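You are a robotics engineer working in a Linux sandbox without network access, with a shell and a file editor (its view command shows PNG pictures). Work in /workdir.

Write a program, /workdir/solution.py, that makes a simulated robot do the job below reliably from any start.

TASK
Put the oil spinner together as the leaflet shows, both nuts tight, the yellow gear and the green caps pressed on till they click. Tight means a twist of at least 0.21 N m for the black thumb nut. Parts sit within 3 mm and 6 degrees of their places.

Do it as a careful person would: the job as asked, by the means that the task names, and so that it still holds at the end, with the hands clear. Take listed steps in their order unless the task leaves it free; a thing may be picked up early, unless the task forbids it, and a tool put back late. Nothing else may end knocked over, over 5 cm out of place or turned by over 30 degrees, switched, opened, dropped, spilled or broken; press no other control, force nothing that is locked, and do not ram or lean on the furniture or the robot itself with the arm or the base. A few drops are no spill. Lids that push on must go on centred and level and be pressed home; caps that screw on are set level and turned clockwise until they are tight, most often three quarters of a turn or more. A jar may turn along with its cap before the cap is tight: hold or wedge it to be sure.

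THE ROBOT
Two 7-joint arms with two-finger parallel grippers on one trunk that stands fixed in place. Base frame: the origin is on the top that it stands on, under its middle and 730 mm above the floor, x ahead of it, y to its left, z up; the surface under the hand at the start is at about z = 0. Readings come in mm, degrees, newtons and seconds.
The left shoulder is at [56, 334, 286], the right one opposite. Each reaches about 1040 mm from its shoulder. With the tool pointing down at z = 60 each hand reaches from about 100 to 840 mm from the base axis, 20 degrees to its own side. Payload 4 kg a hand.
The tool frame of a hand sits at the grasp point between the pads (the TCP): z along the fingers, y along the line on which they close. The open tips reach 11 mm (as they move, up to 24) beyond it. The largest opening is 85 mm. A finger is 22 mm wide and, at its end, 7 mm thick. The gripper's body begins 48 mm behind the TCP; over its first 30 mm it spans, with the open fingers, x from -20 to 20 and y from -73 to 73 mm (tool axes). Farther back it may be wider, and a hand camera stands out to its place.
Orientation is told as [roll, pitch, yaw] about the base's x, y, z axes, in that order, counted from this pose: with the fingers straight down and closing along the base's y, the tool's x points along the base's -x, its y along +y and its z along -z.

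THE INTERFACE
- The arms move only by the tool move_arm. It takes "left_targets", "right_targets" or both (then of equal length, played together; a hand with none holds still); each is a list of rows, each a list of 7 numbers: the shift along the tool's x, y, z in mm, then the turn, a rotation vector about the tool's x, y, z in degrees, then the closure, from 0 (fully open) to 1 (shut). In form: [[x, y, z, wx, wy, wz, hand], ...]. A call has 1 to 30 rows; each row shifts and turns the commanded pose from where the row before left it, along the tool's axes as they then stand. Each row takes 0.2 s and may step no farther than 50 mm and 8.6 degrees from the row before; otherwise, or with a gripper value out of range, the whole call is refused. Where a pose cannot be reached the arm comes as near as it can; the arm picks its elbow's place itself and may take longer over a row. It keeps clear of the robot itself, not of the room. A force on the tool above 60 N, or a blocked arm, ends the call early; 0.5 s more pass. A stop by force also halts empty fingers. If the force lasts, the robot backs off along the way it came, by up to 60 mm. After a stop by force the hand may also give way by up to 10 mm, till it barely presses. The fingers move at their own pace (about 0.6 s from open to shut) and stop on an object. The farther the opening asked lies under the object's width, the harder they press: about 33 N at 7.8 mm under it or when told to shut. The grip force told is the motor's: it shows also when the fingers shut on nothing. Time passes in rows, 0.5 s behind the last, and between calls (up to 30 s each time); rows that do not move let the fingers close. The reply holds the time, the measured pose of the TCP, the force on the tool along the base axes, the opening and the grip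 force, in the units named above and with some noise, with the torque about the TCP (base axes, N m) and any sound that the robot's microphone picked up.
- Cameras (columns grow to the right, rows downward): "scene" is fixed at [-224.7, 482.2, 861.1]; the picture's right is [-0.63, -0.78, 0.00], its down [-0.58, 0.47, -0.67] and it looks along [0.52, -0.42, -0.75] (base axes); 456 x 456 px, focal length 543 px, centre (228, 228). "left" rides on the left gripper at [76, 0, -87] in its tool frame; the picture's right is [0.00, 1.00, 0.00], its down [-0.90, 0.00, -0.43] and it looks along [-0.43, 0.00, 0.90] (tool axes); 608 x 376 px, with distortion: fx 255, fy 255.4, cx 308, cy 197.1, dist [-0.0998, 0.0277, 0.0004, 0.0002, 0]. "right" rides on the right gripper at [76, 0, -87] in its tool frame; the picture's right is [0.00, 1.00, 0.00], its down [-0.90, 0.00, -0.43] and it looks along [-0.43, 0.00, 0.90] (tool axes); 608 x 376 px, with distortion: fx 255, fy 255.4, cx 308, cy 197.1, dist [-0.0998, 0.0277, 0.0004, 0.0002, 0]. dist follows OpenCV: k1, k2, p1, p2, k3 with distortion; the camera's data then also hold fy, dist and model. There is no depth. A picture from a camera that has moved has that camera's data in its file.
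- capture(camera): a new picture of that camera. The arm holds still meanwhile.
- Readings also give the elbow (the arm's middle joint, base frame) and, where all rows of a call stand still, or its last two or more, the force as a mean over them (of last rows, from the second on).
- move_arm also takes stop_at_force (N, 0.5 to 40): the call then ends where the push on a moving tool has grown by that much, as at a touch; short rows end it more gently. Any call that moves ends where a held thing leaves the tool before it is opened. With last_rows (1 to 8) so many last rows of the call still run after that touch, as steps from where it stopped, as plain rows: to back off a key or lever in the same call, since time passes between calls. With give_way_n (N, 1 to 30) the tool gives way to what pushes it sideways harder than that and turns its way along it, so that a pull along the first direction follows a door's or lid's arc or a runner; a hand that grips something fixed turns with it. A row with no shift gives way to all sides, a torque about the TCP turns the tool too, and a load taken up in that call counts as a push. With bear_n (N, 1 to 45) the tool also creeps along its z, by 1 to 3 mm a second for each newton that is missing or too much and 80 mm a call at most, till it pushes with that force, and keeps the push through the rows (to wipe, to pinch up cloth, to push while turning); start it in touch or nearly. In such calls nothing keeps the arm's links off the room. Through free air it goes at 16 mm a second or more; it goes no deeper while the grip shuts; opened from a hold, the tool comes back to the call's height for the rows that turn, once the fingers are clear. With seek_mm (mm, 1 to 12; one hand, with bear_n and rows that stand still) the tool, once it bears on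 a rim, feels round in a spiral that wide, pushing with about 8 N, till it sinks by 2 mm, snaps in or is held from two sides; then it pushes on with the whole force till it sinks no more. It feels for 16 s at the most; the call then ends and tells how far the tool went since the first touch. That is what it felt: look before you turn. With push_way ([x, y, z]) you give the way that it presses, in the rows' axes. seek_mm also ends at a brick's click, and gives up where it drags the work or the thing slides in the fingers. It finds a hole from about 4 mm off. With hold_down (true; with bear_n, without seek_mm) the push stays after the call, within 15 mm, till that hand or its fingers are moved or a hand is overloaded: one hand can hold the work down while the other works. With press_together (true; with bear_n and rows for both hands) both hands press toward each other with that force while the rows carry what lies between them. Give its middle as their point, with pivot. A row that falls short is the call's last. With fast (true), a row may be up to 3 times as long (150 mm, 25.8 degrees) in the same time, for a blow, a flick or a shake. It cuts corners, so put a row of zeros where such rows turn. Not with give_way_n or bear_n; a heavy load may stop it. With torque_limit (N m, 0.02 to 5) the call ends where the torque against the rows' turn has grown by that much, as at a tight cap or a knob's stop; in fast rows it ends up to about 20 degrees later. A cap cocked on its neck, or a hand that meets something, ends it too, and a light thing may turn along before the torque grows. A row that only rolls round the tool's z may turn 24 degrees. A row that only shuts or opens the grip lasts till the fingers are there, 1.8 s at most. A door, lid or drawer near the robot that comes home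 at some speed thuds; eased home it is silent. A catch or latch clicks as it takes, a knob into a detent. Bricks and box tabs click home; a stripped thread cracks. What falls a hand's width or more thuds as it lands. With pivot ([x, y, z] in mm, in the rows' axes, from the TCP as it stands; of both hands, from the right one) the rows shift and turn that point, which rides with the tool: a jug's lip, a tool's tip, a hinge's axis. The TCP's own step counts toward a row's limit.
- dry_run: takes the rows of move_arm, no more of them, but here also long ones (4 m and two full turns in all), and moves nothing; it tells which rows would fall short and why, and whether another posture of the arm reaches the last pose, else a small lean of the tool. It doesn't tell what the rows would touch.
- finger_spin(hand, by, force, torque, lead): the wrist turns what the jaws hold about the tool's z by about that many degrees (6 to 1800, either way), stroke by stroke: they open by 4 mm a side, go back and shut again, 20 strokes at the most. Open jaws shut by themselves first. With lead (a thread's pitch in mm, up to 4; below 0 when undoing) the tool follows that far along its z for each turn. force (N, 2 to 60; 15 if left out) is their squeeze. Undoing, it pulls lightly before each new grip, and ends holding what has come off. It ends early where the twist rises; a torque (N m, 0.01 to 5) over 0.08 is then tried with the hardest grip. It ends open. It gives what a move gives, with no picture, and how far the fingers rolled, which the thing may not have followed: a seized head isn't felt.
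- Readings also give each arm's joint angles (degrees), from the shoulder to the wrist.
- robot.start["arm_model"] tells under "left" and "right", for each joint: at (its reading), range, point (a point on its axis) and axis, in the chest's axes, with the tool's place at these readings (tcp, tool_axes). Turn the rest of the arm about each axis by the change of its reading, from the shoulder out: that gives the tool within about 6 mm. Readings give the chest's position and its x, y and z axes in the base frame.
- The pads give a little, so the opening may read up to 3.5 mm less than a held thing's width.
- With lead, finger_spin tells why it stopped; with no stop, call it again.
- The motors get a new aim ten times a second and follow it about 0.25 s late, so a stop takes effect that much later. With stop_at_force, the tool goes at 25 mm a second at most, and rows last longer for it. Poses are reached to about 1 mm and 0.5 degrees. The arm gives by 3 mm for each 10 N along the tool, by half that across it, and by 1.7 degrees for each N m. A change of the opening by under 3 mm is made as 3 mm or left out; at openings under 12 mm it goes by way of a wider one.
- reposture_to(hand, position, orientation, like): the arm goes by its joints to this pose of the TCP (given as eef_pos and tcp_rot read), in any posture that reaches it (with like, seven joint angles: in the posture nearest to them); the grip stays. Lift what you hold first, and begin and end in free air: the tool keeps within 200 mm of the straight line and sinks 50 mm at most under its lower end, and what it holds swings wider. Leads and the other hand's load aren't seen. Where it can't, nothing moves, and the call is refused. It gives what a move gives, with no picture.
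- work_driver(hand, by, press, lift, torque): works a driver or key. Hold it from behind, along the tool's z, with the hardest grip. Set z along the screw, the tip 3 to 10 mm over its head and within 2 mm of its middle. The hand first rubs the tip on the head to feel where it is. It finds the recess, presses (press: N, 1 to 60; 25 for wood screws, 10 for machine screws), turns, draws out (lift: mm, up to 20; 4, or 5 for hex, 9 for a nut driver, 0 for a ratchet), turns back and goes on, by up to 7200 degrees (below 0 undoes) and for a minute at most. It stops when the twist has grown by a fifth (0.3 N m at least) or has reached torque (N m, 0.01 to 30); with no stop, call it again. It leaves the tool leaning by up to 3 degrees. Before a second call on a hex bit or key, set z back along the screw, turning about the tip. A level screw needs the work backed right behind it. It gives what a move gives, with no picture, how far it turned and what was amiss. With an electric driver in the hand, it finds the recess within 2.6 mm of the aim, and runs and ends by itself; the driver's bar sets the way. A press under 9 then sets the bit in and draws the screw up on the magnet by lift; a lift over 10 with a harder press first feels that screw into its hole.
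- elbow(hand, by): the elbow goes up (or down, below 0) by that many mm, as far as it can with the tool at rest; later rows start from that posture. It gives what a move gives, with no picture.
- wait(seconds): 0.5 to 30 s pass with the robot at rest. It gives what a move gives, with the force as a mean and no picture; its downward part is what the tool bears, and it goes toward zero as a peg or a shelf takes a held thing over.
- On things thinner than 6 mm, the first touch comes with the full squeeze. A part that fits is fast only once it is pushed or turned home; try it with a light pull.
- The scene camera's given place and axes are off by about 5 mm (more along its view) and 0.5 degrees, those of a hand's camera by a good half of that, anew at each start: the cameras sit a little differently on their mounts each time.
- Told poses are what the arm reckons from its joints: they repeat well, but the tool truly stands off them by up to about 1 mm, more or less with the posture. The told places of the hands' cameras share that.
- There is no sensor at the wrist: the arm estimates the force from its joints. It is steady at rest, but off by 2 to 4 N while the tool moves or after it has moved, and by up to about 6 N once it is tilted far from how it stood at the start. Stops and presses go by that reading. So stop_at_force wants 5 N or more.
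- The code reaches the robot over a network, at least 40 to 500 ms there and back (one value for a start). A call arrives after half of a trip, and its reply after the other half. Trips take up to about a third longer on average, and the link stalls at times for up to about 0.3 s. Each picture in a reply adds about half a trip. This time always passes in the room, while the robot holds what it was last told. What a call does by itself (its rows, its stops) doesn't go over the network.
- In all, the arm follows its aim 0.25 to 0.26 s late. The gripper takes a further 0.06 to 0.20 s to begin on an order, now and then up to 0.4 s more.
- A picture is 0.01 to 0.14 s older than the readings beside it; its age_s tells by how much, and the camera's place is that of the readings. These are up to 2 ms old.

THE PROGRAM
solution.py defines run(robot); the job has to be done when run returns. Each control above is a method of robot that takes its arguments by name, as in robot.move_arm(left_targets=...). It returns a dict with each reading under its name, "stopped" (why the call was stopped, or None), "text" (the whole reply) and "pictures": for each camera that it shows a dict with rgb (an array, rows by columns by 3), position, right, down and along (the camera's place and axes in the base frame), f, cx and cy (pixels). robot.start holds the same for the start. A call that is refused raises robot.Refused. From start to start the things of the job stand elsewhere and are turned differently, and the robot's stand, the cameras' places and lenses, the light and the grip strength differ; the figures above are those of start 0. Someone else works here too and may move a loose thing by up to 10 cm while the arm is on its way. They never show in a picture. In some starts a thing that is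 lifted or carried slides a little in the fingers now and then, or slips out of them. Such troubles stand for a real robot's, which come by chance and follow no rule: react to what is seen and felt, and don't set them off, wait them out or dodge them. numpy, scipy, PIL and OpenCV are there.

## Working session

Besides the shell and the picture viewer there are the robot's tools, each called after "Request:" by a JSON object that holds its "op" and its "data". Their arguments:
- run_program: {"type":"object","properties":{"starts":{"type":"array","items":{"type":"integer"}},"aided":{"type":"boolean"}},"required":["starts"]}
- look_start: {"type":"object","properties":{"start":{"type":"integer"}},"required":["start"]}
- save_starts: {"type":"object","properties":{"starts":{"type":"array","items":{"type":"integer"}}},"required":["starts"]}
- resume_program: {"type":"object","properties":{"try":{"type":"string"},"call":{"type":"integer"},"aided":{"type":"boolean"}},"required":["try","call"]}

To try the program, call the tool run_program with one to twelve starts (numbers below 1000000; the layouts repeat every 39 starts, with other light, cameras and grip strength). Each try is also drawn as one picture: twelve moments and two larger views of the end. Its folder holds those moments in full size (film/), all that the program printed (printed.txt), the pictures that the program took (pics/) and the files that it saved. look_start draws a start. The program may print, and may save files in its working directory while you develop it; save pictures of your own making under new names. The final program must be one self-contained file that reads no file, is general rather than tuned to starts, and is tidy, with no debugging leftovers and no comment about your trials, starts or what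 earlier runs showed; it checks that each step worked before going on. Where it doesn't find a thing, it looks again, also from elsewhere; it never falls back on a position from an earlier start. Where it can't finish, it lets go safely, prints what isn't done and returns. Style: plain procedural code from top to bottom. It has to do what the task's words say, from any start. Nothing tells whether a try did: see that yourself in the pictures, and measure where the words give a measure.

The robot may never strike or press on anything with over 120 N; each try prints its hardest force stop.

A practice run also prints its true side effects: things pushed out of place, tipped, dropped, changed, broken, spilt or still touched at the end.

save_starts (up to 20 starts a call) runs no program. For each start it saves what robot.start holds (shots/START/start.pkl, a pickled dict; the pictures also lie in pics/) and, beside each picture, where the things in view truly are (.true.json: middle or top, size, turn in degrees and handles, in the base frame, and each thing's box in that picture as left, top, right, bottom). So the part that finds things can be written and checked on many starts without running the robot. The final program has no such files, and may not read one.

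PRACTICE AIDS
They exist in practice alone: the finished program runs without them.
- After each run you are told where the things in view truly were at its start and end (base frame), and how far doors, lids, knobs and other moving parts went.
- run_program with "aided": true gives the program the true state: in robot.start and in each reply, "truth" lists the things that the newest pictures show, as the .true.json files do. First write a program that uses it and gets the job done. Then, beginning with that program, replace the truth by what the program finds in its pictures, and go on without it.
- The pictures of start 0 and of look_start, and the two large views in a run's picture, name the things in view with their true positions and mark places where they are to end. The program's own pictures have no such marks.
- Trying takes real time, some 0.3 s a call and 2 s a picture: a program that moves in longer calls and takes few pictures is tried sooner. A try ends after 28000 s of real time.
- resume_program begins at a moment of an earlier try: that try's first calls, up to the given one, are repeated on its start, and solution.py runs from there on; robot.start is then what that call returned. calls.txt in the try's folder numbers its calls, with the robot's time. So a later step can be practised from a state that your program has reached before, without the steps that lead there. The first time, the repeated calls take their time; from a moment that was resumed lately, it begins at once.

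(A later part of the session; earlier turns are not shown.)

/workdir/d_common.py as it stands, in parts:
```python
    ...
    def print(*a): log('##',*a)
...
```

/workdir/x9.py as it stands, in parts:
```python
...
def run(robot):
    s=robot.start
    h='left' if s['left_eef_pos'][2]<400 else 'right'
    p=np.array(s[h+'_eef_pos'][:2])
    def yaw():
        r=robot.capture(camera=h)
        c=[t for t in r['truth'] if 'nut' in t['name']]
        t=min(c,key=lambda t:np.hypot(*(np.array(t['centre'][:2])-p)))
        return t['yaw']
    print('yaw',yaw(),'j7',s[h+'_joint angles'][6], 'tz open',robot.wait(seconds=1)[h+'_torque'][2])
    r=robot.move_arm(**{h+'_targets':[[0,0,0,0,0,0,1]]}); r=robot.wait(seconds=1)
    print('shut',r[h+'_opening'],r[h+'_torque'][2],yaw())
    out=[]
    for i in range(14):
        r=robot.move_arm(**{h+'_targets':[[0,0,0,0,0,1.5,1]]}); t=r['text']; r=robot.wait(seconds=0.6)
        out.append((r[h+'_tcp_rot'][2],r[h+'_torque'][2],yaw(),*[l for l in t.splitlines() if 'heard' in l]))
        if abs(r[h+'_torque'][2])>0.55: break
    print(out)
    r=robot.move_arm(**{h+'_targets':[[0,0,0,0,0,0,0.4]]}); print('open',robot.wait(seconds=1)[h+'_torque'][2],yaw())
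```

Request:
{"op": "run_program", "data": {"starts": [1024,1025,1026,1027,1028,1029]}}

```text
start 1024: the program ran to its end; ended at 1478 s after 720 calls; force stops 0; side effects: none; picture: runs/060_start1024/film.png
truly, at the start (base frame, mm): spinner base middle [278.0, 140.0, 77.0], turned -92.0 degrees; red rubber pad middle [166.0, -63.0, 5.0], turned -71.0 degrees; steel tub middle [262.0, 404.0, 37.0], turned -83.0 degrees; brass bush middle [226.0, -194.0, 5.0], turned -108.0 degrees; sieve basket middle [532.0, 439.0, 50.0], turned -107.0 degrees; clear lid middle [479.0, -169.0, 13.0], turned 91.0 degrees; blue gear bridge middle [389.0, 168.0, 19.0], turned -88.0 degrees; white gear middle [475.0, 0.0, 6.0], turned 98.0 degrees; orange crank wheel middle [141.0, 99.0, 23.0], turned 138.0 degrees; small yellow gear middle [337.0, -40.0, 12.0], turned -111.0 degrees; black thumb nut middle [427.0, 441.0, 8.0], turned -91.0 degrees; black thumb nut middle [117.0, 191.0, 8.0], turned -140.0 degrees; green axle cap middle [482.0, 125.0, 9.0], turned -1.0 degrees; green axle cap middle [464.0, 291.0, 9.0], turned 31.0 degrees; leaflet middle [614.0, 138.0, 133.0], turned -91.0 degrees; long cream divider middle [508.0, -380.0, 27.0], turned -90.0 degrees
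truly, at the end (base frame, mm): spinner base middle [277.0, 140.0, 77.0], turned -92.0 degrees; steel tub middle [278.0, 168.0, 61.0], turned -144.0 degrees; sieve basket middle [278.0, 169.0, 100.0], turned -155.0 degrees; clear lid middle [278.0, 168.0, 105.0], turned 105.0 degrees; blue gear bridge middle [278.0, 140.0, 141.0], turned -92.0 degrees; white gear middle [278.0, 139.0, 140.0], turned -9.0 degrees; orange crank wheel middle [276.0, 90.0, 157.0], turned -92.0 degrees; small yellow gear middle [278.0, 169.0, 147.0], turned 31.0 degrees; black thumb nut middle [281.0, 261.0, 142.0], turned -162.0 degrees; black thumb nut middle [274.0, 19.0, 142.0], turned -79.0 degrees; green axle cap middle [276.0, 89.0, 155.0], turned 81.0 degrees; green axle cap middle [278.0, 139.0, 155.0], turned 124.0 degrees
steel tub: the steel tub is not where it was
The oil spinner is together.

start 1025: the program ran to its end; ended at 1633 s after 677 calls; force stops 0; side effects: none; picture: runs/060_start1025/film.png
truly, at the start (base frame, mm): spinner base middle [295.0, 326.0, 77.0], turned -95.0 degrees; red rubber pad middle [151.0, 299.0, 5.0], turned 9.0 degrees; steel tub middle [137.0, 511.0, 37.0], turned -4.0 degrees; brass bush middle [302.0, 71.0, 5.0], turned -134.0 degrees; sieve basket middle [422.0, 670.0, 50.0], turned 136.0 degrees; clear lid middle [428.0, -7.0, 13.0], turned -89.0 degrees; blue gear bridge middle [410.0, 330.0, 19.0], turned -88.0 degrees; white gear middle [292.0, 1.0, 6.0], turned 10.0 degrees; orange crank wheel middle [133.0, -50.0, 23.0], turned 124.0 degrees; small yellow gear middle [85.0, 186.0, 12.0], turned -70.0 degrees; black thumb nut middle [480.0, 540.0, 8.0], turned -49.0 degrees; black thumb nut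 middle [484.0, 419.0, 8.0], turned -141.0 degrees; green axle cap middle [395.0, 100.0, 9.0], turned -150.0 degrees; green axle cap middle [388.0, 539.0, 9.0], turned -29.0 degrees; leaflet middle [634.0, 310.0, 133.0], turned -90.0 degrees; short brown divider middle [432.0, -180.0, 27.0], turned -90.0 degrees
truly, at the end (base frame, mm): spinner base middle [295.0, 326.0, 77.0], turned -95.0 degrees; steel tub middle [298.0, 354.0, 61.0], turned -128.0 degrees; sieve basket middle [298.0, 354.0, 100.0], turned 99.0 degrees; clear lid middle [298.0, 355.0, 105.0], turned -34.0 degrees; blue gear bridge middle [296.0, 326.0, 141.0], turned -95.0 degrees; white gear middle [296.0, 325.0, 140.0], turned 155.0 degrees; orange crank wheel middle [292.0, 275.0, 157.0], turned -95.0 degrees; small yellow gear middle [298.0, 354.0, 147.0], turned 85.0 degrees; black thumb nut middle [306.0, 446.0, 142.0], turned -58.0 degrees; black thumb nut middle [284.0, 205.0, 142.0], turned -18.0 degrees; green axle cap middle [296.0, 325.0, 156.0], turned -43.0 degrees; green axle cap middle [291.0, 276.0, 155.0], turned -147.0 degrees
The oil spinner is together.

start 1026: the program ran to its end; ended at 1778 s after 853 calls; force stops 0; side effects: none; picture: runs/060_start1026/film.png
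truly, at the start (base frame, mm): spinner base middle [159.0, 666.0, 77.0], turned 134.0 degrees; red rubber pad middle [187.0, 411.0, 5.0], turned -65.0 degrees; steel tub middle [257.0, 998.0, 37.0], turned -9.0 degrees; brass bush middle [214.0, 333.0, 5.0], turned -74.0 degrees; sieve basket middle [416.0, 846.0, 50.0], turned -90.0 degrees; clear lid middle [482.0, 299.0, 13.0], turned 178.0 degrees; blue gear bridge middle [424.0, 599.0, 19.0], turned -78.0 degrees; white gear middle [230.0, 278.0, 6.0], turned 108.0 degrees; orange crank wheel middle [336.0, 311.0, 23.0], turned 1.0 degrees; small yellow gear middle [274.0, 386.0, 12.0], turned 106.0 degrees; black thumb nut middle [563.0, 879.0, 8.0], turned -90.0 degrees; black thumb nut middle [325.0, 481.0, 8.0], turned -59.0 degrees; green axle cap middle [448.0, 417.0, 9.0], turned 34.0 degrees; green axle cap middle [510.0, 821.0, 9.0], turned 23.0 degrees; short brown divider middle [432.0, 120.0, 27.0], turned -90.0 degrees; long cream divider middle [470.0, 120.0, 27.0], turned -90.0 degrees
truly, at the end (base frame, mm): spinner base middle [159.0, 666.0, 77.0], turned 134.0 degrees; steel tub middle [180.0, 645.0, 61.0], turned 21.0 degrees; sieve basket middle [180.0, 645.0, 100.0], turned -88.0 degrees; clear lid middle [179.0, 645.0, 105.0], turned -107.0 degrees; blue gear bridge middle [160.0, 665.0, 141.0], turned 134.0 degrees; white gear middle [159.0, 665.0, 140.0], turned 153.0 degrees; orange crank wheel middle [124.0, 702.0, 157.0], turned 134.0 degrees; small yellow gear middle [180.0, 645.0, 147.0], turned -151.0 degrees; black thumb nut middle [244.0, 579.0, 142.0], turned -141.0 degrees; black thumb nut middle [74.0, 752.0, 142.0], turned -32.0 degrees; green axle cap middle [124.0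, 702.0, 155.0], turned -157.0 degrees; green axle cap middle [159.0, 666.0, 155.0], turned 2.0 degrees
red pad: the red pad has shifted in the fingers
white gear: the white gear has shifted in the fingers
The oil spinner is together.

start 1027: the program ran to its end; ended at 1897 s after 960 calls; force stops 0; side effects: none; picture: runs/060_start1027/film.png
truly, at the start (base frame, mm): spinner base middle [206.0, 98.0, 77.0], turned -92.0 degrees; red rubber pad middle [93.0, -37.0, 5.0], turned -105.0 degrees; steel tub middle [142.0, 477.0, 37.0], turned -96.0 degrees; brass bush middle [65.0, 178.0, 5.0], turned 12.0 degrees; sieve basket middle [435.0, 448.0, 50.0], turned 101.0 degrees; clear lid middle [382.0, -155.0, 13.0], turned -89.0 degrees; blue gear bridge middle [352.0, 166.0, 19.0], turned -90.0 degrees; white gear middle [322.0, -286.0, 6.0], turned -68.0 degrees; orange crank wheel middle [186.0, -169.0, 23.0], turned -85.0 degrees; small yellow gear middle [119.0, -174.0, 12.0], turned 125.0 degrees; black thumb nut middle [283.0, 353.0, 8.0], turned -56.0 degrees; black thumb nut middle [355.0, -30.0, 8.0], turned 14.0 degrees; green axle cap middle [81.0, 58.0, 9.0], turned -153.0 degrees; green axle cap middle [234.0, -94.0, 9.0], turned -66.0 degrees; leaflet middle [582.0, 124.0, 133.0], turned -90.0 degrees
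truly, at the end (base frame, mm): spinner base middle [206.0, 97.0, 77.0], turned -92.0 degrees; steel tub middle [208.0, 127.0, 61.0], turned -157.0 degrees; sieve basket middle [207.0, 127.0, 100.0], turned 23.0 degrees; clear lid middle [208.0, 127.0, 105.0], turned -91.0 degrees; blue gear bridge middle [207.0, 97.0, 141.0], turned -92.0 degrees; white gear middle [208.0, 96.0, 140.0], turned 156.0 degrees; orange crank wheel middle [206.0, 47.0, 157.0], turned -92.0 degrees; small yellow gear middle [207.0, 127.0, 147.0], turned -151.0 degrees; black thumb nut middle [210.0, 218.0, 142.0], turned -94.0 degrees; black thumb nut middle [203.0, -23.0, 142.0], turned 24.0 degrees; green axle cap middle [206.0, 46.0, 156.0], turned 109.0 degrees; green axle cap middle [207.0, 96.0, 156.0], turned -39.0 degrees
steel tub: the steel tub is not where it was
The oil spinner is together.

start 1028: the program ran to its end; ended at 1752 s after 829 calls; force stops 0; side effects: none; picture: runs/060_start1028/film.png
truly, at the start (base frame, mm): spinner base middle [251.0, 134.0, 77.0], turned -94.0 degrees; red rubber pad middle [242.0, -76.0, 5.0], turned -122.0 degrees; steel tub middle [205.0, 401.0, 37.0], turned -92.0 degrees; brass bush middle [105.0, 40.0, 5.0], turned -108.0 degrees; sieve basket middle [399.0, 489.0, 50.0], turned 176.0 degrees; clear lid middle [405.0, -149.0, 13.0], turned -86.0 degrees; blue gear bridge middle [385.0, 174.0, 19.0], turned -94.0 degrees; white gear middle [153.0, -140.0, 6.0], turned -156.0 degrees; orange crank wheel middle [108.0, -229.0, 23.0], turned 66.0 degrees; small yellow gear middle [420.0, -11.0, 12.0], turned -83.0 degrees; black thumb nut middle [314.0, 395.0, 8.0], turned 60.0 degrees; black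 thumb nut middle [135.0, 106.0, 8.0], turned -108.0 degrees; green axle cap middle [454.0, 88.0, 9.0], turned -167.0 degrees; green axle cap middle [443.0, 257.0, 9.0], turned 150.0 degrees; leaflet middle [584.0, 160.0, 133.0], turned -90.0 degrees; long cream divider middle [458.0, -330.0, 27.0], turned -90.0 degrees
truly, at the end (base frame, mm): spinner base middle [251.0, 134.0, 77.0], turned -94.0 degrees; steel tub middle [253.0, 163.0, 61.0], turned -39.0 degrees; sieve basket middle [253.0, 163.0, 100.0], turned 102.0 degrees; clear lid middle [253.0, 163.0, 105.0], turned -59.0 degrees; blue gear bridge middle [250.0, 133.0, 141.0], turned -94.0 degrees; white gear middle [250.0, 132.0, 140.0], turned -174.0 degrees; orange crank wheel middle [246.0, 83.0, 157.0], turned -93.0 degrees; small yellow gear middle [253.0, 163.0, 147.0], turned -20.0 degrees; black thumb nut middle [242.0, 13.0, 142.0], turned -54.0 degrees; black thumb nut middle [259.0, 255.0, 142.0], turned 104.0 degrees; green axle cap middle [247.0, 82.0, 156.0], turned -74.0 degrees; green axle cap middle [250.0, 132.0, 155.0], turned 48.0 degrees
green cap: the green cap is not where it was
The oil spinner is together.

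start 1029: the program ran to its end; ended at 1556 s after 741 calls; force stops 0; side effects: none; picture: runs/060_start1029/film.png
truly, at the start (base frame, mm): spinner base middle [294.0, 91.0, 77.0], turned -90.0 degrees; red rubber pad middle [210.0, -124.0, 5.0], turned -40.0 degrees; steel tub middle [257.0, 409.0, 37.0], turned 150.0 degrees; brass bush middle [298.0, -126.0, 5.0], turned 116.0 degrees; sieve basket middle [442.0, 470.0, 50.0], turned 114.0 degrees; clear lid middle [491.0, -206.0, 13.0], turned 82.0 degrees; blue gear bridge middle [387.0, 92.0, 19.0], turned -88.0 degrees; white gear middle [157.0, 5.0, 6.0], turned 47.0 degrees; orange crank wheel middle [232.0, -271.0, 23.0], turned 38.0 degrees; small yellow gear middle [369.0, -124.0, 12.0], turned 99.0 degrees; black thumb nut middle [180.0, 199.0, 8.0], turned -107.0 degrees; black thumb nut middle [154.0, 85.0, 8.0], turned -79.0 degrees; green axle cap middle [450.0, 164.0, 9.0], turned -43.0 degrees; green axle cap middle [446.0, 231.0, 9.0], turned -170.0 degrees; short brown divider middle [432.0, -380.0, 27.0], turned -90.0 degrees; pink fried cracker middle [346.0, -380.0, 38.0], turned -90.0 degrees
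truly, at the end (base frame, mm): spinner base middle [294.0, 91.0, 77.0], turned -90.0 degrees; steel tub middle [294.0, 119.0, 61.0], turned -1.0 degrees; sieve basket middle [293.0, 120.0, 100.0], turned 55.0 degrees; clear lid middle [294.0, 120.0, 105.0], turned 82.0 degrees; blue gear bridge middle [294.0, 91.0, 141.0], turned -89.0 degrees; white gear middle [295.0, 90.0, 140.0], turned 93.0 degrees; orange crank wheel middle [295.0, 40.0, 157.0], turned -89.0 degrees; small yellow gear middle [293.0, 120.0, 147.0], turned 145.0 degrees; black thumb nut middle [293.0, 212.0, 142.0], turned 147.0 degrees; black thumb nut middle [294.0, -30.0, 142.0], turned -114.0 degrees; green axle cap middle [295.0, 40.0, 156.0], turned 25.0 degrees; green axle cap middle [294.0, 90.0, 156.0], turned -83.0 degrees
The oil spinner is together.
```

Request:
{"op": "run_program", "data": {"starts": [1030,1031,1032,1033,1034,1035]}}

```text
start 1030: the program ran to its end; ended at 1795 s after 809 calls; force stops 0; side effects: none; picture: runs/061_start1030/film.png
truly, at the start (base frame, mm): spinner base middle [306.0, 87.0, 77.0], turned -86.0 degrees; red rubber pad middle [91.0, 125.0, 5.0], turned 10.0 degrees; steel tub middle [240.0, 399.0, 37.0], turned -66.0 degrees; brass bush middle [273.0, -128.0, 5.0], turned -129.0 degrees; sieve basket middle [439.0, 401.0, 50.0], turned 165.0 degrees; clear lid middle [433.0, -179.0, 13.0], turned -86.0 degrees; blue gear bridge middle [416.0, 125.0, 19.0], turned -92.0 degrees; white gear middle [190.0, 76.0, 6.0], turned -179.0 degrees; orange crank wheel middle [97.0, -104.0, 23.0], turned -177.0 degrees; small yellow gear middle [198.0, -73.0, 12.0], turned 75.0 degrees; black thumb nut middle [501.0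, 286.0, 8.0], turned -70.0 degrees; black thumb nut middle [606.0, 371.0, 8.0], turned -25.0 degrees; green axle cap middle [480.0, 118.0, 9.0], turned 100.0 degrees; green axle cap middle [454.0, -64.0, 9.0], turned -44.0 degrees; leaflet middle [634.0, 110.0, 133.0], turned -90.0 degrees; pink fried cracker middle [346.0, -380.0, 38.0], turned -90.0 degrees
truly, at the end (base frame, mm): spinner base middle [306.0, 87.0, 77.0], turned -86.0 degrees; steel tub middle [303.0, 115.0, 61.0], turned -30.0 degrees; sieve basket middle [303.0, 116.0, 100.0], turned 109.0 degrees; clear lid middle [304.0, 115.0, 105.0], turned -64.0 degrees; blue gear bridge middle [306.0, 87.0, 141.0], turned -86.0 degrees; white gear middle [306.0, 85.0, 140.0], turned -115.0 degrees; orange crank wheel middle [309.0, 35.0, 157.0], turned -87.0 degrees; small yellow gear middle [303.0, 116.0, 147.0], turned 78.0 degrees; black thumb nut middle [297.0, 208.0, 142.0], turned 22.0 degrees; black thumb nut middle [314.0, -34.0, 142.0], turned 167.0 degrees; green axle cap middle [309.0, 36.0, 156.0], turned 167.0 degrees; green axle cap middle [306.0, 86.0, 156.0], turned -25.0 degrees
red pad: the left hand did not arrive (stopped in row 3 (left hand): the held thing left the tool; the commanded pose is now the measured one)
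gear bridge: the left hand did not arrive (stopped in row 3 (left hand): the held thing left the tool; the commanded pose is now the measured one)
The oil spinner is together.

start 1031: the program ran to its end; ended at 1749 s after 747 calls; force stops 0; side effects: none; picture: runs/061_start1031/film.png
truly, at the start (base frame, mm): spinner base middle [207.0, -127.0, 77.0], turned -111.0 degrees; red rubber pad middle [169.0, -338.0, 5.0], turned -97.0 degrees; steel tub middle [132.0, 151.0, 37.0], turned -6.0 degrees; brass bush middle [430.0, -470.0, 5.0], turned 117.0 degrees; sieve basket middle [389.0, 285.0, 50.0], turned 110.0 degrees; clear lid middle [447.0, -359.0, 13.0], turned -90.0 degrees; blue gear bridge middle [374.0, -128.0, 19.0], turned -92.0 degrees; white gear middle [136.0, -441.0, 6.0], turned 6.0 degrees; orange crank wheel middle [274.0, -448.0, 23.0], turned 41.0 degrees; small yellow gear middle [484.0, -86.0, 12.0], turned -6.0 degrees; black thumb nut middle [433.0, -125.0, 8.0], turned 17.0 degrees; black thumb nut middle [467.0, 76.0, 8.0], turned 75.0 degrees; green axle cap middle [429.0, -261.0, 9.0], turned -110.0 degrees; leaflet middle [634.0, -90.0, 133.0], turned -90.0 degrees; long cream divider middle [508.0, -580.0, 27.0], turned -90.0 degrees; long cream divider middle [470.0, -580.0, 27.0], turned -90.0 degrees
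truly, at the end (base frame, mm): spinner base middle [207.0, -127.0, 77.0], turned -111.0 degrees; steel tub middle [218.0, -99.0, 61.0], turned 80.0 degrees; sieve basket middle [217.0, -99.0, 100.0], turned 104.0 degrees; clear lid middle [218.0, -99.0, 105.0], turned -36.0 degrees; blue gear bridge middle [207.0, -126.0, 141.0], turned -111.0 degrees; white gear middle [207.0, -126.0, 140.0], turned 151.0 degrees; orange crank wheel middle [189.0, -173.0, 157.0], turned -111.0 degrees; small yellow gear middle [217.0, -99.0, 147.0], turned -111.0 degrees; black thumb nut middle [250.0, -13.0, 142.0], turned -2.0 degrees; black thumb nut middle [164.0, -240.0, 142.0], turned 110.0 degrees; green axle cap middle [189.0, -173.0, 155.0], turned 166.0 degrees
yellow gear: the yellow gear is not where it was
The oil spinner is together.

start 1032: the program ran to its end; ended at 1655 s after 758 calls; force stops 0; side effects: none; picture: runs/061_start1032/film.png
truly, at the start (base frame, mm): spinner base middle [295.0, 11.0, 77.0], turned -90.0 degrees; red rubber pad middle [64.0, -168.0, 5.0], turned 88.0 degrees; steel tub middle [114.0, 164.0, 37.0], turned -96.0 degrees; brass bush middle [580.0, -234.0, 5.0], turned 139.0 degrees; sieve basket middle [338.0, 383.0, 50.0], turned 77.0 degrees; clear lid middle [384.0, -281.0, 13.0], turned -8.0 degrees; blue gear bridge middle [450.0, -19.0, 19.0], turned -80.0 degrees; white gear middle [199.0, -184.0, 6.0], turned 76.0 degrees; orange crank wheel middle [229.0, -320.0, 23.0], turned 151.0 degrees; black thumb nut middle [395.0, 260.0, 8.0], turned 156.0 degrees; black thumb nut middle [244.0, 231.0, 8.0], turned 75.0 degrees; green axle cap middle [329.0, -171.0, 9.0], turned -11.0 degrees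; green axle cap middle [415.0, 212.0, 9.0], turned -89.0 degrees; long cream divider middle [508.0, -480.0, 27.0], turned -90.0 degrees; long cream divider middle [470.0, -480.0, 27.0], turned -90.0 degrees; short brown divider middle [432.0, -480.0, 27.0], turned -90.0 degrees
truly, at the end (base frame, mm): spinner base middle [295.0, 11.0, 77.0], turned -90.0 degrees; steel tub middle [295.0, 40.0, 61.0], turned -154.0 degrees; sieve basket middle [295.0, 40.0, 100.0], turned 14.0 degrees; clear lid middle [296.0, 40.0, 105.0], turned 11.0 degrees; blue gear bridge middle [295.0, 10.0, 141.0], turned -90.0 degrees; white gear middle [296.0, 9.0, 140.0], turned 76.0 degrees; orange crank wheel middle [295.0, -40.0, 157.0], turned -90.0 degrees; small yellow gear middle [295.0, 40.0, 147.0], turned 12.0 degrees; black thumb nut middle [295.0, -110.0, 142.0], turned 82.0 degrees; black thumb nut middle [295.0, 132.0, 142.0], turned 24.0 degrees; green axle cap middle [295.0, -41.0, 156.0], turned 160.0 degrees; green axle cap middle [295.0, 9.0, 156.0], turned -145.0 degrees
steel tub: the steel tub has slipped from the fingers
The oil spinner is together.

start 1033: the program ran to its end; ended at 1623 s after 746 calls; force stops 0; side effects: none; picture: runs/061_start1033/film.png
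truly, at the start (base frame, mm): spinner base middle [295.0, 11.0, 77.0], turned -90.0 degrees; red rubber pad middle [423.0, 8.0, 5.0], turned -24.0 degrees; steel tub middle [254.0, 339.0, 37.0], turned -157.0 degrees; brass bush middle [307.0, -388.0, 5.0], turned -27.0 degrees; sieve basket middle [503.0, 335.0, 50.0], turned -172.0 degrees; clear lid middle [471.0, -310.0, 13.0], turned -179.0 degrees; blue gear bridge middle [150.0, 31.0, 19.0], turned 69.0 degrees; white gear middle [349.0, -203.0, 6.0], turned -113.0 degrees; orange crank wheel middle [310.0, -307.0, 23.0], turned 88.0 degrees; small yellow gear middle [455.0, -59.0, 12.0], turned -161.0 degrees; black thumb nut middle [395.0, 98.0, 8.0], turned 74.0 degrees; black thumb nut middle [501.0, 135.0, 8.0], turned -87.0 degrees; green axle cap middle [348.0, 221.0, 9.0], turned -172.0 degrees; green axle cap middle [402.0, 184.0, 9.0], turned 23.0 degrees; leaflet middle [634.0, 10.0, 133.0], turned -90.0 degrees; pink fried cracker middle [346.0, -480.0, 38.0], turned -90.0 degrees
truly, at the end (base frame, mm): spinner base middle [295.0, 11.0, 77.0], turned -90.0 degrees; steel tub middle [295.0, 40.0, 61.0], turned -169.0 degrees; sieve basket middle [295.0, 40.0, 100.0], turned 85.0 degrees; clear lid middle [296.0, 41.0, 105.0], turned -117.0 degrees; blue gear bridge middle [295.0, 12.0, 141.0], turned -90.0 degrees; white gear middle [295.0, 10.0, 140.0], turned -82.0 degrees; orange crank wheel middle [295.0, -39.0, 157.0], turned -90.0 degrees; small yellow gear middle [295.0, 40.0, 147.0], turned 145.0 degrees; black thumb nut middle [295.0, -110.0, 142.0], turned 39.0 degrees; black thumb nut middle [295.0, 132.0, 142.0], turned 120.0 degrees; green axle cap middle [295.0, 11.0,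 156.0], turned 89.0 degrees; green axle cap middle [295.0, -39.0, 156.0], turned -35.0 degrees
sieve basket: the sieve basket is not where it was
yellow gear: the yellow gear is not home
The oil spinner is together.

start 1034: the program ran to its end; ended at 1563 s after 776 calls; force stops 0; side effects: none; picture: runs/061_start1034/film.png
truly, at the start (base frame, mm): spinner base middle [305.0, 31.0, 77.0], turned -87.0 degrees; red rubber pad middle [208.0, -270.0, 5.0], turned 127.0 degrees; steel tub middle [240.0, 345.0, 37.0], turned 124.0 degrees; brass bush middle [327.0, -391.0, 5.0], turned -177.0 degrees; sieve basket middle [454.0, 324.0, 50.0], turned -173.0 degrees; clear lid middle [445.0, -260.0, 13.0], turned -90.0 degrees; blue gear bridge middle [420.0, 45.0, 19.0], turned -90.0 degrees; white gear middle [198.0, -156.0, 6.0], turned 108.0 degrees; orange crank wheel middle [89.0, -107.0, 23.0], turned -73.0 degrees; small yellow gear middle [410.0, -136.0, 12.0], turned -82.0 degrees; black thumb nut middle [123.0, 44.0, 8.0], turned -123.0 degrees; black thumb nut middle [493.0, 224.0, 8.0], turned -97.0 degrees; green axle cap middle [346.0, -311.0, 9.0], turned -161.0 degrees; green axle cap middle [330.0, -193.0, 9.0], turned -36.0 degrees; long cream divider middle [470.0, -480.0, 27.0], turned -90.0 degrees; long cream divider middle [508.0, -480.0, 27.0], turned -90.0 degrees
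truly, at the end (base frame, mm): spinner base middle [305.0, 31.0, 77.0], turned -87.0 degrees; steel tub middle [304.0, 59.0, 61.0], turned 107.0 degrees; sieve basket middle [303.0, 60.0, 100.0], turned 145.0 degrees; clear lid middle [304.0, 60.0, 105.0], turned -65.0 degrees; blue gear bridge middle [306.0, 31.0, 141.0], turned -87.0 degrees; white gear middle [306.0, 30.0, 140.0], turned 97.0 degrees; orange crank wheel middle [309.0, -20.0, 157.0], turned -87.0 degrees; small yellow gear middle [303.0, 60.0, 147.0], turned -23.0 degrees; black thumb nut middle [298.0, 152.0, 142.0], turned 173.0 degrees; black thumb nut middle [312.0, -90.0, 142.0], turned 138.0 degrees; green axle cap middle [309.0, -20.0, 155.0], turned 143.0 degrees; green axle cap middle [306.0, 30.0, 155.0], turned -50.0 degrees
green cap: the green cap is not where it was
The oil spinner is together.

start 1035: the program ran to its end; ended at 1771 s after 832 calls; force stops 0; side effects: none; picture: runs/061_start1035/film.png
truly, at the start (base frame, mm): spinner base middle [258.0, 253.0, 77.0], turned -92.0 degrees; red rubber pad middle [67.0, 168.0, 5.0], turned -10.0 degrees; steel tub middle [141.0, 518.0, 37.0], turned 161.0 degrees; brass bush middle [382.0, 24.0, 5.0], turned -151.0 degrees; sieve basket middle [337.0, 480.0, 50.0], turned -101.0 degrees; clear lid middle [421.0, -98.0, 13.0], turned -97.0 degrees; blue gear bridge middle [354.0, 192.0, 19.0], turned -90.0 degrees; white gear middle [135.0, 87.0, 6.0], turned -48.0 degrees; orange crank wheel middle [220.0, -155.0, 23.0], turned 8.0 degrees; small yellow gear middle [280.0, -11.0, 12.0], turned -179.0 degrees; black thumb nut middle [435.0, 268.0, 8.0], turned 141.0 degrees; black thumb nut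 middle [427.0, 359.0, 8.0], turned -50.0 degrees; green axle cap middle [123.0, -54.0, 9.0], turned -120.0 degrees; green axle cap middle [173.0, -29.0, 9.0], turned 178.0 degrees; long cream divider middle [458.0, -280.0, 27.0], turned -90.0 degrees; long cream divider middle [420.0, -280.0, 27.0], turned -90.0 degrees
truly, at the end (base frame, mm): spinner base middle [258.0, 253.0, 77.0], turned -92.0 degrees; steel tub middle [260.0, 282.0, 61.0], turned 69.0 degrees; sieve basket middle [259.0, 283.0, 100.0], turned -148.0 degrees; clear lid middle [259.0, 283.0, 105.0], turned -54.0 degrees; blue gear bridge middle [258.0, 254.0, 141.0], turned -92.0 degrees; white gear middle [258.0, 253.0, 140.0], turned -50.0 degrees; orange crank wheel middle [256.0, 202.0, 157.0], turned -93.0 degrees; small yellow gear middle [259.0, 283.0, 147.0], turned 176.0 degrees; black thumb nut middle [263.0, 374.0, 142.0], turned -79.0 degrees; black thumb nut middle [253.0, 132.0, 142.0], turned 62.0 degrees; green axle cap middle [258.0, 253.0, 155.0], turned 125.0 degrees; green axle cap middle [256.0, 203.0, 155.0], turned 156.0 degrees
gear bridge: the right hand did not arrive (stopped in row 3 (right hand): the held thing left the tool; the commanded pose is now the measured one)
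The oil spinner is together.
```

```bash
cd /workdir; python3 - <<'E'
import glob,cv2,numpy as np,os
tiles=[]
for d in sorted(glob.glob('runs/06[01]_start*')):
    ps=sorted(glob.glob(d+'/pics/*_left.png')+glob.glob(d+'/pics/*_right.png'),key=lambda p:int(os.path.basename(p).split('_')[0]))[-1:]
    im=cv2.imread(ps[0])[0:300,50:558].copy()
    cv2.putText(im,d.split('start')[-1],(5,22),0,0.8,(0,0,255),2); tiles.append(im)
cv2.imwrite('v/last.png',np.vstack([np.hstack(tiles[i:i+3]) for i in range(0,12,3)]))
E
grep -n finger_spin runs/061_start1033/calls.txt | tail -2; awk '$1>=525 && $1<=600' runs/061_start1033/calls.txt | sed 's/move_arm/m/;s/ s / /' | tr '\n' ';'
```

```text
496:496 1222.6 s finger_spin
497:497 1234.2 s finger_spin
525 1275.2 m;526 1276.1 m;527 1277.0 m;528 1277.9 m;529 1278.8 m;530 1280.1 m;531 1281.4 m;532 1281.5 capture;533 1285.8 m;534 1285.9 capture;535 1287.0 m;536 1287.9 m;537 1288.8 m;538 1289.7 m;539 1294.2 m;540 1298.2 m;541 1299.9 m;542 1301.2 m;543 1302.1 m;544 1305.0 m;545 1306.3 m;546 1306.5 capture;547 1309.5 m;548 1312.5 m;549 1313.3 m;550 1314.2 m;551 1314.4 capture;552 1317.0 m;553 1320.2 m;554 1321.3 m;555 1322.2 m;556 1323.0 m;557 1323.9 m;558 1330.6 m;559 1335.8 m;560 1337.0 m;561 1340.1 m;562 1341.9 m;563 1342.1 capture;564 1345.1 m;565 1348.0 m;566 1348.9 m;567 1349.8 m;568 1349.9 capture;569 1353.8 m;570 1356.1 m;571 1357.0 m;572 1357.2 capture;573 1358.5 m;574 1359.4 m;575 1360.3 m;576 1361.2 m;577 1362.1 m;578 1364.8 m;579 1365.6 m;580 1366.5 m;581 1367.5 m;582 1368.4 m;583 1369.3 m;584 1370.2 m;585 1371.1 m;586 1372.0 m;587 1373.8 m;588 1375.1 m;589 1375.3 capture;590 1380.5 m;591 1380.7 capture;592 1381.7 m;593 1382.6 m;594 1383.5 m;595 1384.3 m;596 1390.1 m;597 1391.4 m;598 1392.7 m;599 1396.1 m;600 1397.3 m;
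```

View /workdir/v/last.png

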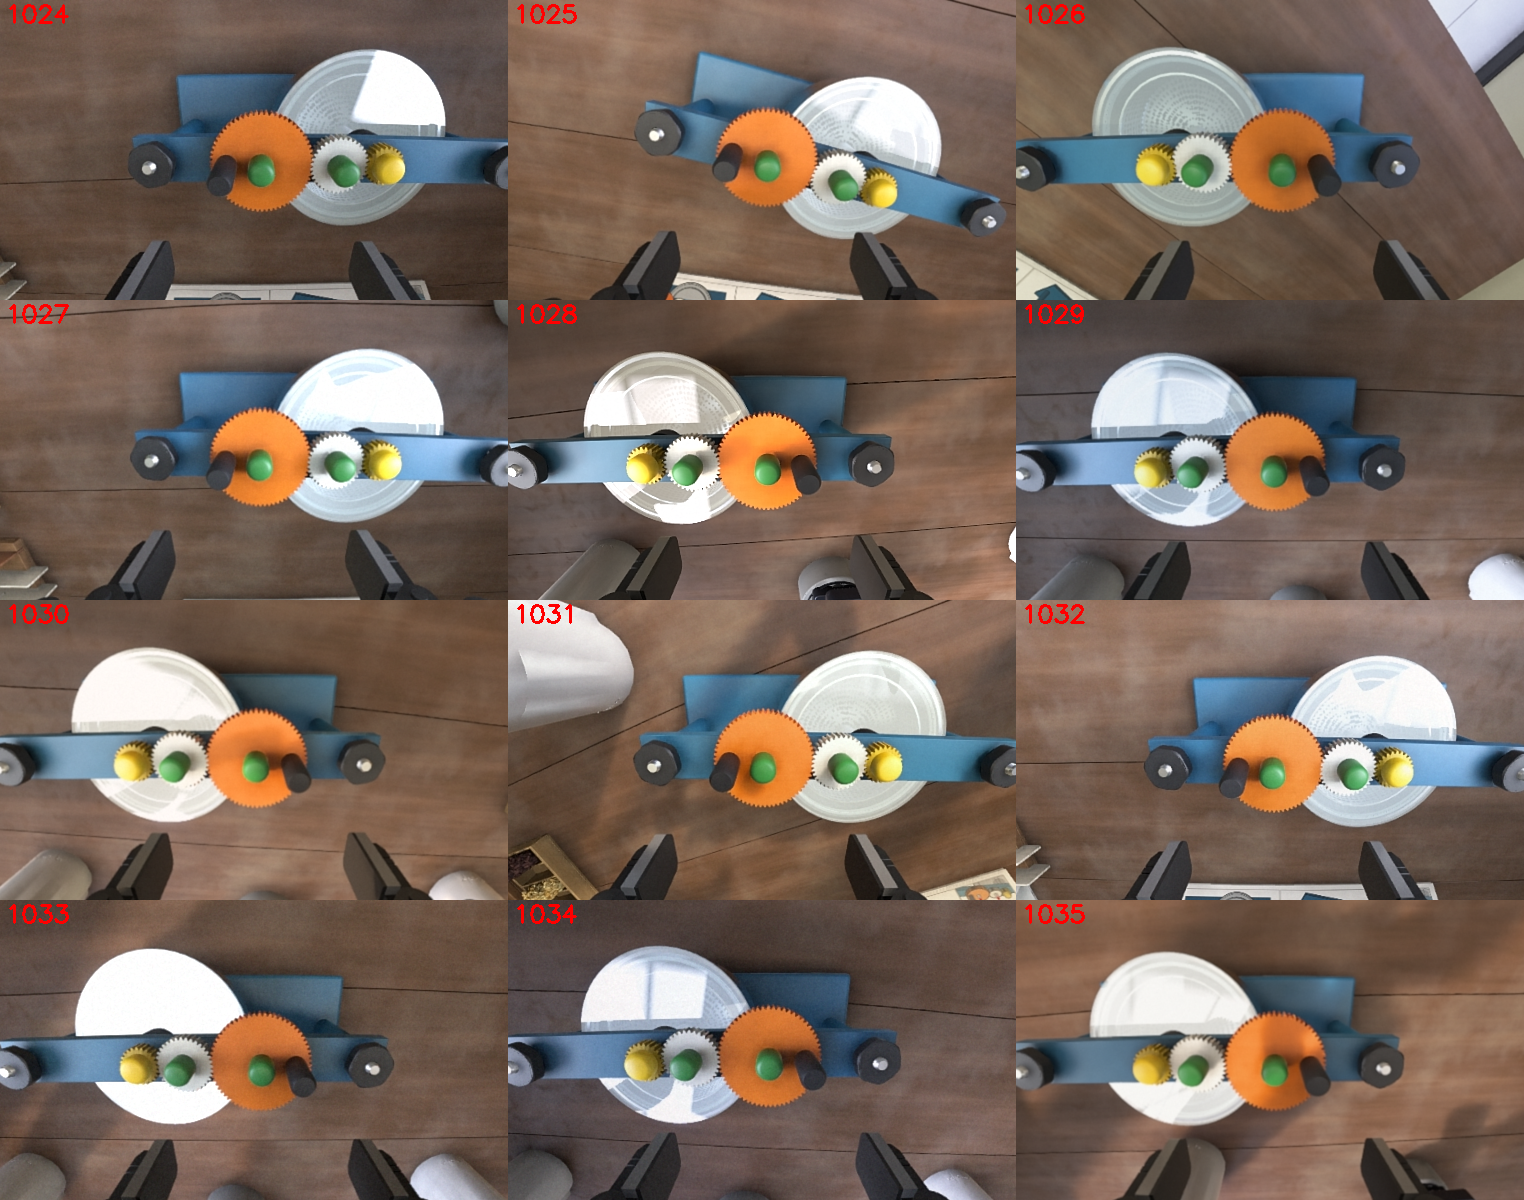

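```bash
cd /workdir; cmp solution.py final_3.py && cat > solution.py <<'E'
def run(robot):
    print("\n".join(l for l in robot.start["text"].splitlines() if not l.startswith(("chest", "left_joint", "right_joint"))))
E
```

```text
(no output)
```

Request:
{"op": "resume_program", "data": {"try": "runs/061_start1033", "call": 559}}

```text
start 1033: the program ran to its end; ended at 1336 s after 0 calls; force stops 0; side effects: sp pinion is still touched; picture: runs/062_start1033/film.png
truly, at the start (base frame, mm): spinner base middle [295.0, 11.0, 77.0], turned -90.0 degrees; red rubber pad middle [423.0, 8.0, 5.0], turned -24.0 degrees; steel tub middle [254.0, 339.0, 37.0], turned -157.0 degrees; brass bush middle [307.0, -388.0, 5.0], turned -27.0 degrees; sieve basket middle [503.0, 335.0, 50.0], turned -172.0 degrees; clear lid middle [471.0, -310.0, 13.0], turned -179.0 degrees; blue gear bridge middle [150.0, 31.0, 19.0], turned 69.0 degrees; white gear middle [349.0, -203.0, 6.0], turned -113.0 degrees; orange crank wheel middle [310.0, -307.0, 23.0], turned 88.0 degrees; small yellow gear middle [455.0, -59.0, 12.0], turned -161.0 degrees; black thumb nut middle [395.0, 98.0, 8.0], turned 74.0 degrees; black thumb nut middle [501.0, 135.0, 8.0], turned -87.0 degrees; green axle cap middle [348.0, 221.0, 9.0], turned -172.0 degrees; green axle cap middle [402.0, 184.0, 9.0], turned 23.0 degrees; leaflet middle [634.0, 10.0, 133.0], turned -90.0 degrees; pink fried cracker middle [346.0, -480.0, 38.0], turned -90.0 degrees
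truly, at the end (base frame, mm): spinner base middle [295.0, 11.0, 77.0], turned -90.0 degrees; red rubber pad middle [295.0, 41.0, 19.0], turned -54.0 degrees; steel tub middle [295.0, 40.0, 61.0], turned -169.0 degrees; sieve basket middle [295.0, 40.0, 100.0], turned 85.0 degrees; clear lid middle [296.0, 41.0, 105.0], turned -117.0 degrees; blue gear bridge middle [295.0, 12.0, 141.0], turned -90.0 degrees; white gear middle [349.0, -203.0, 6.0], turned -113.0 degrees; orange crank wheel middle [310.0, -307.0, 23.0], turned 88.0 degrees; small yellow gear middle [295.0, 40.0, 147.0], turned 145.0 degrees; black thumb nut middle [295.0, -110.0, 142.0], turned 39.0 degrees; black thumb nut middle [295.0, 132.0, 142.0], turned 120.0 degrees; green axle cap middle [348.0, 221.0, 9.0], turned -172.0 degrees; green axle cap middle [402.0, 184.0, 9.0], turned 23.0 degrees; leaflet middle [634.0, 10.0, 133.0], turned -90.0 degrees
t: 1335.8
left_eef_pos: [526.2, 330.3, 967.8]
left_tcp_rot: [-87.5, -32.7, 88.6]
left_force: [-0.6, -0.4, 0.7]
left_torque: [0.23, -0.01, 0.0]
left_opening: 85.0
left_grasp_force: 0.0
left_elbow: [60.1, 334.9, 707.2]
right_eef_pos: [296.2, 43.4, 181.8]
right_tcp_rot: [0.1, 0.4, -105.3]
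right_force: [-0.1, -0.6, 1.9]
right_torque: [-0.09, 0.13, 0.08]
right_opening: 0.0
right_grasp_force: 13.8
right_elbow: [148.9, -174.8, 667.0]
right joints allow a turn about the tool's z of: [250.0, -220.0]
heard: snap
stopped in row 22 (right hand): the force on the tool changed by as much as was asked; the commanded pose now lies on the row's line, as far along as the tool got
```

```bash
cd /workdir; cp solution.py /tmp/probe.py; cp final_3.py solution.py; cmp solution.py runs/061_start1035/solution.py && echo same as tried
```

```text
same as tried
```

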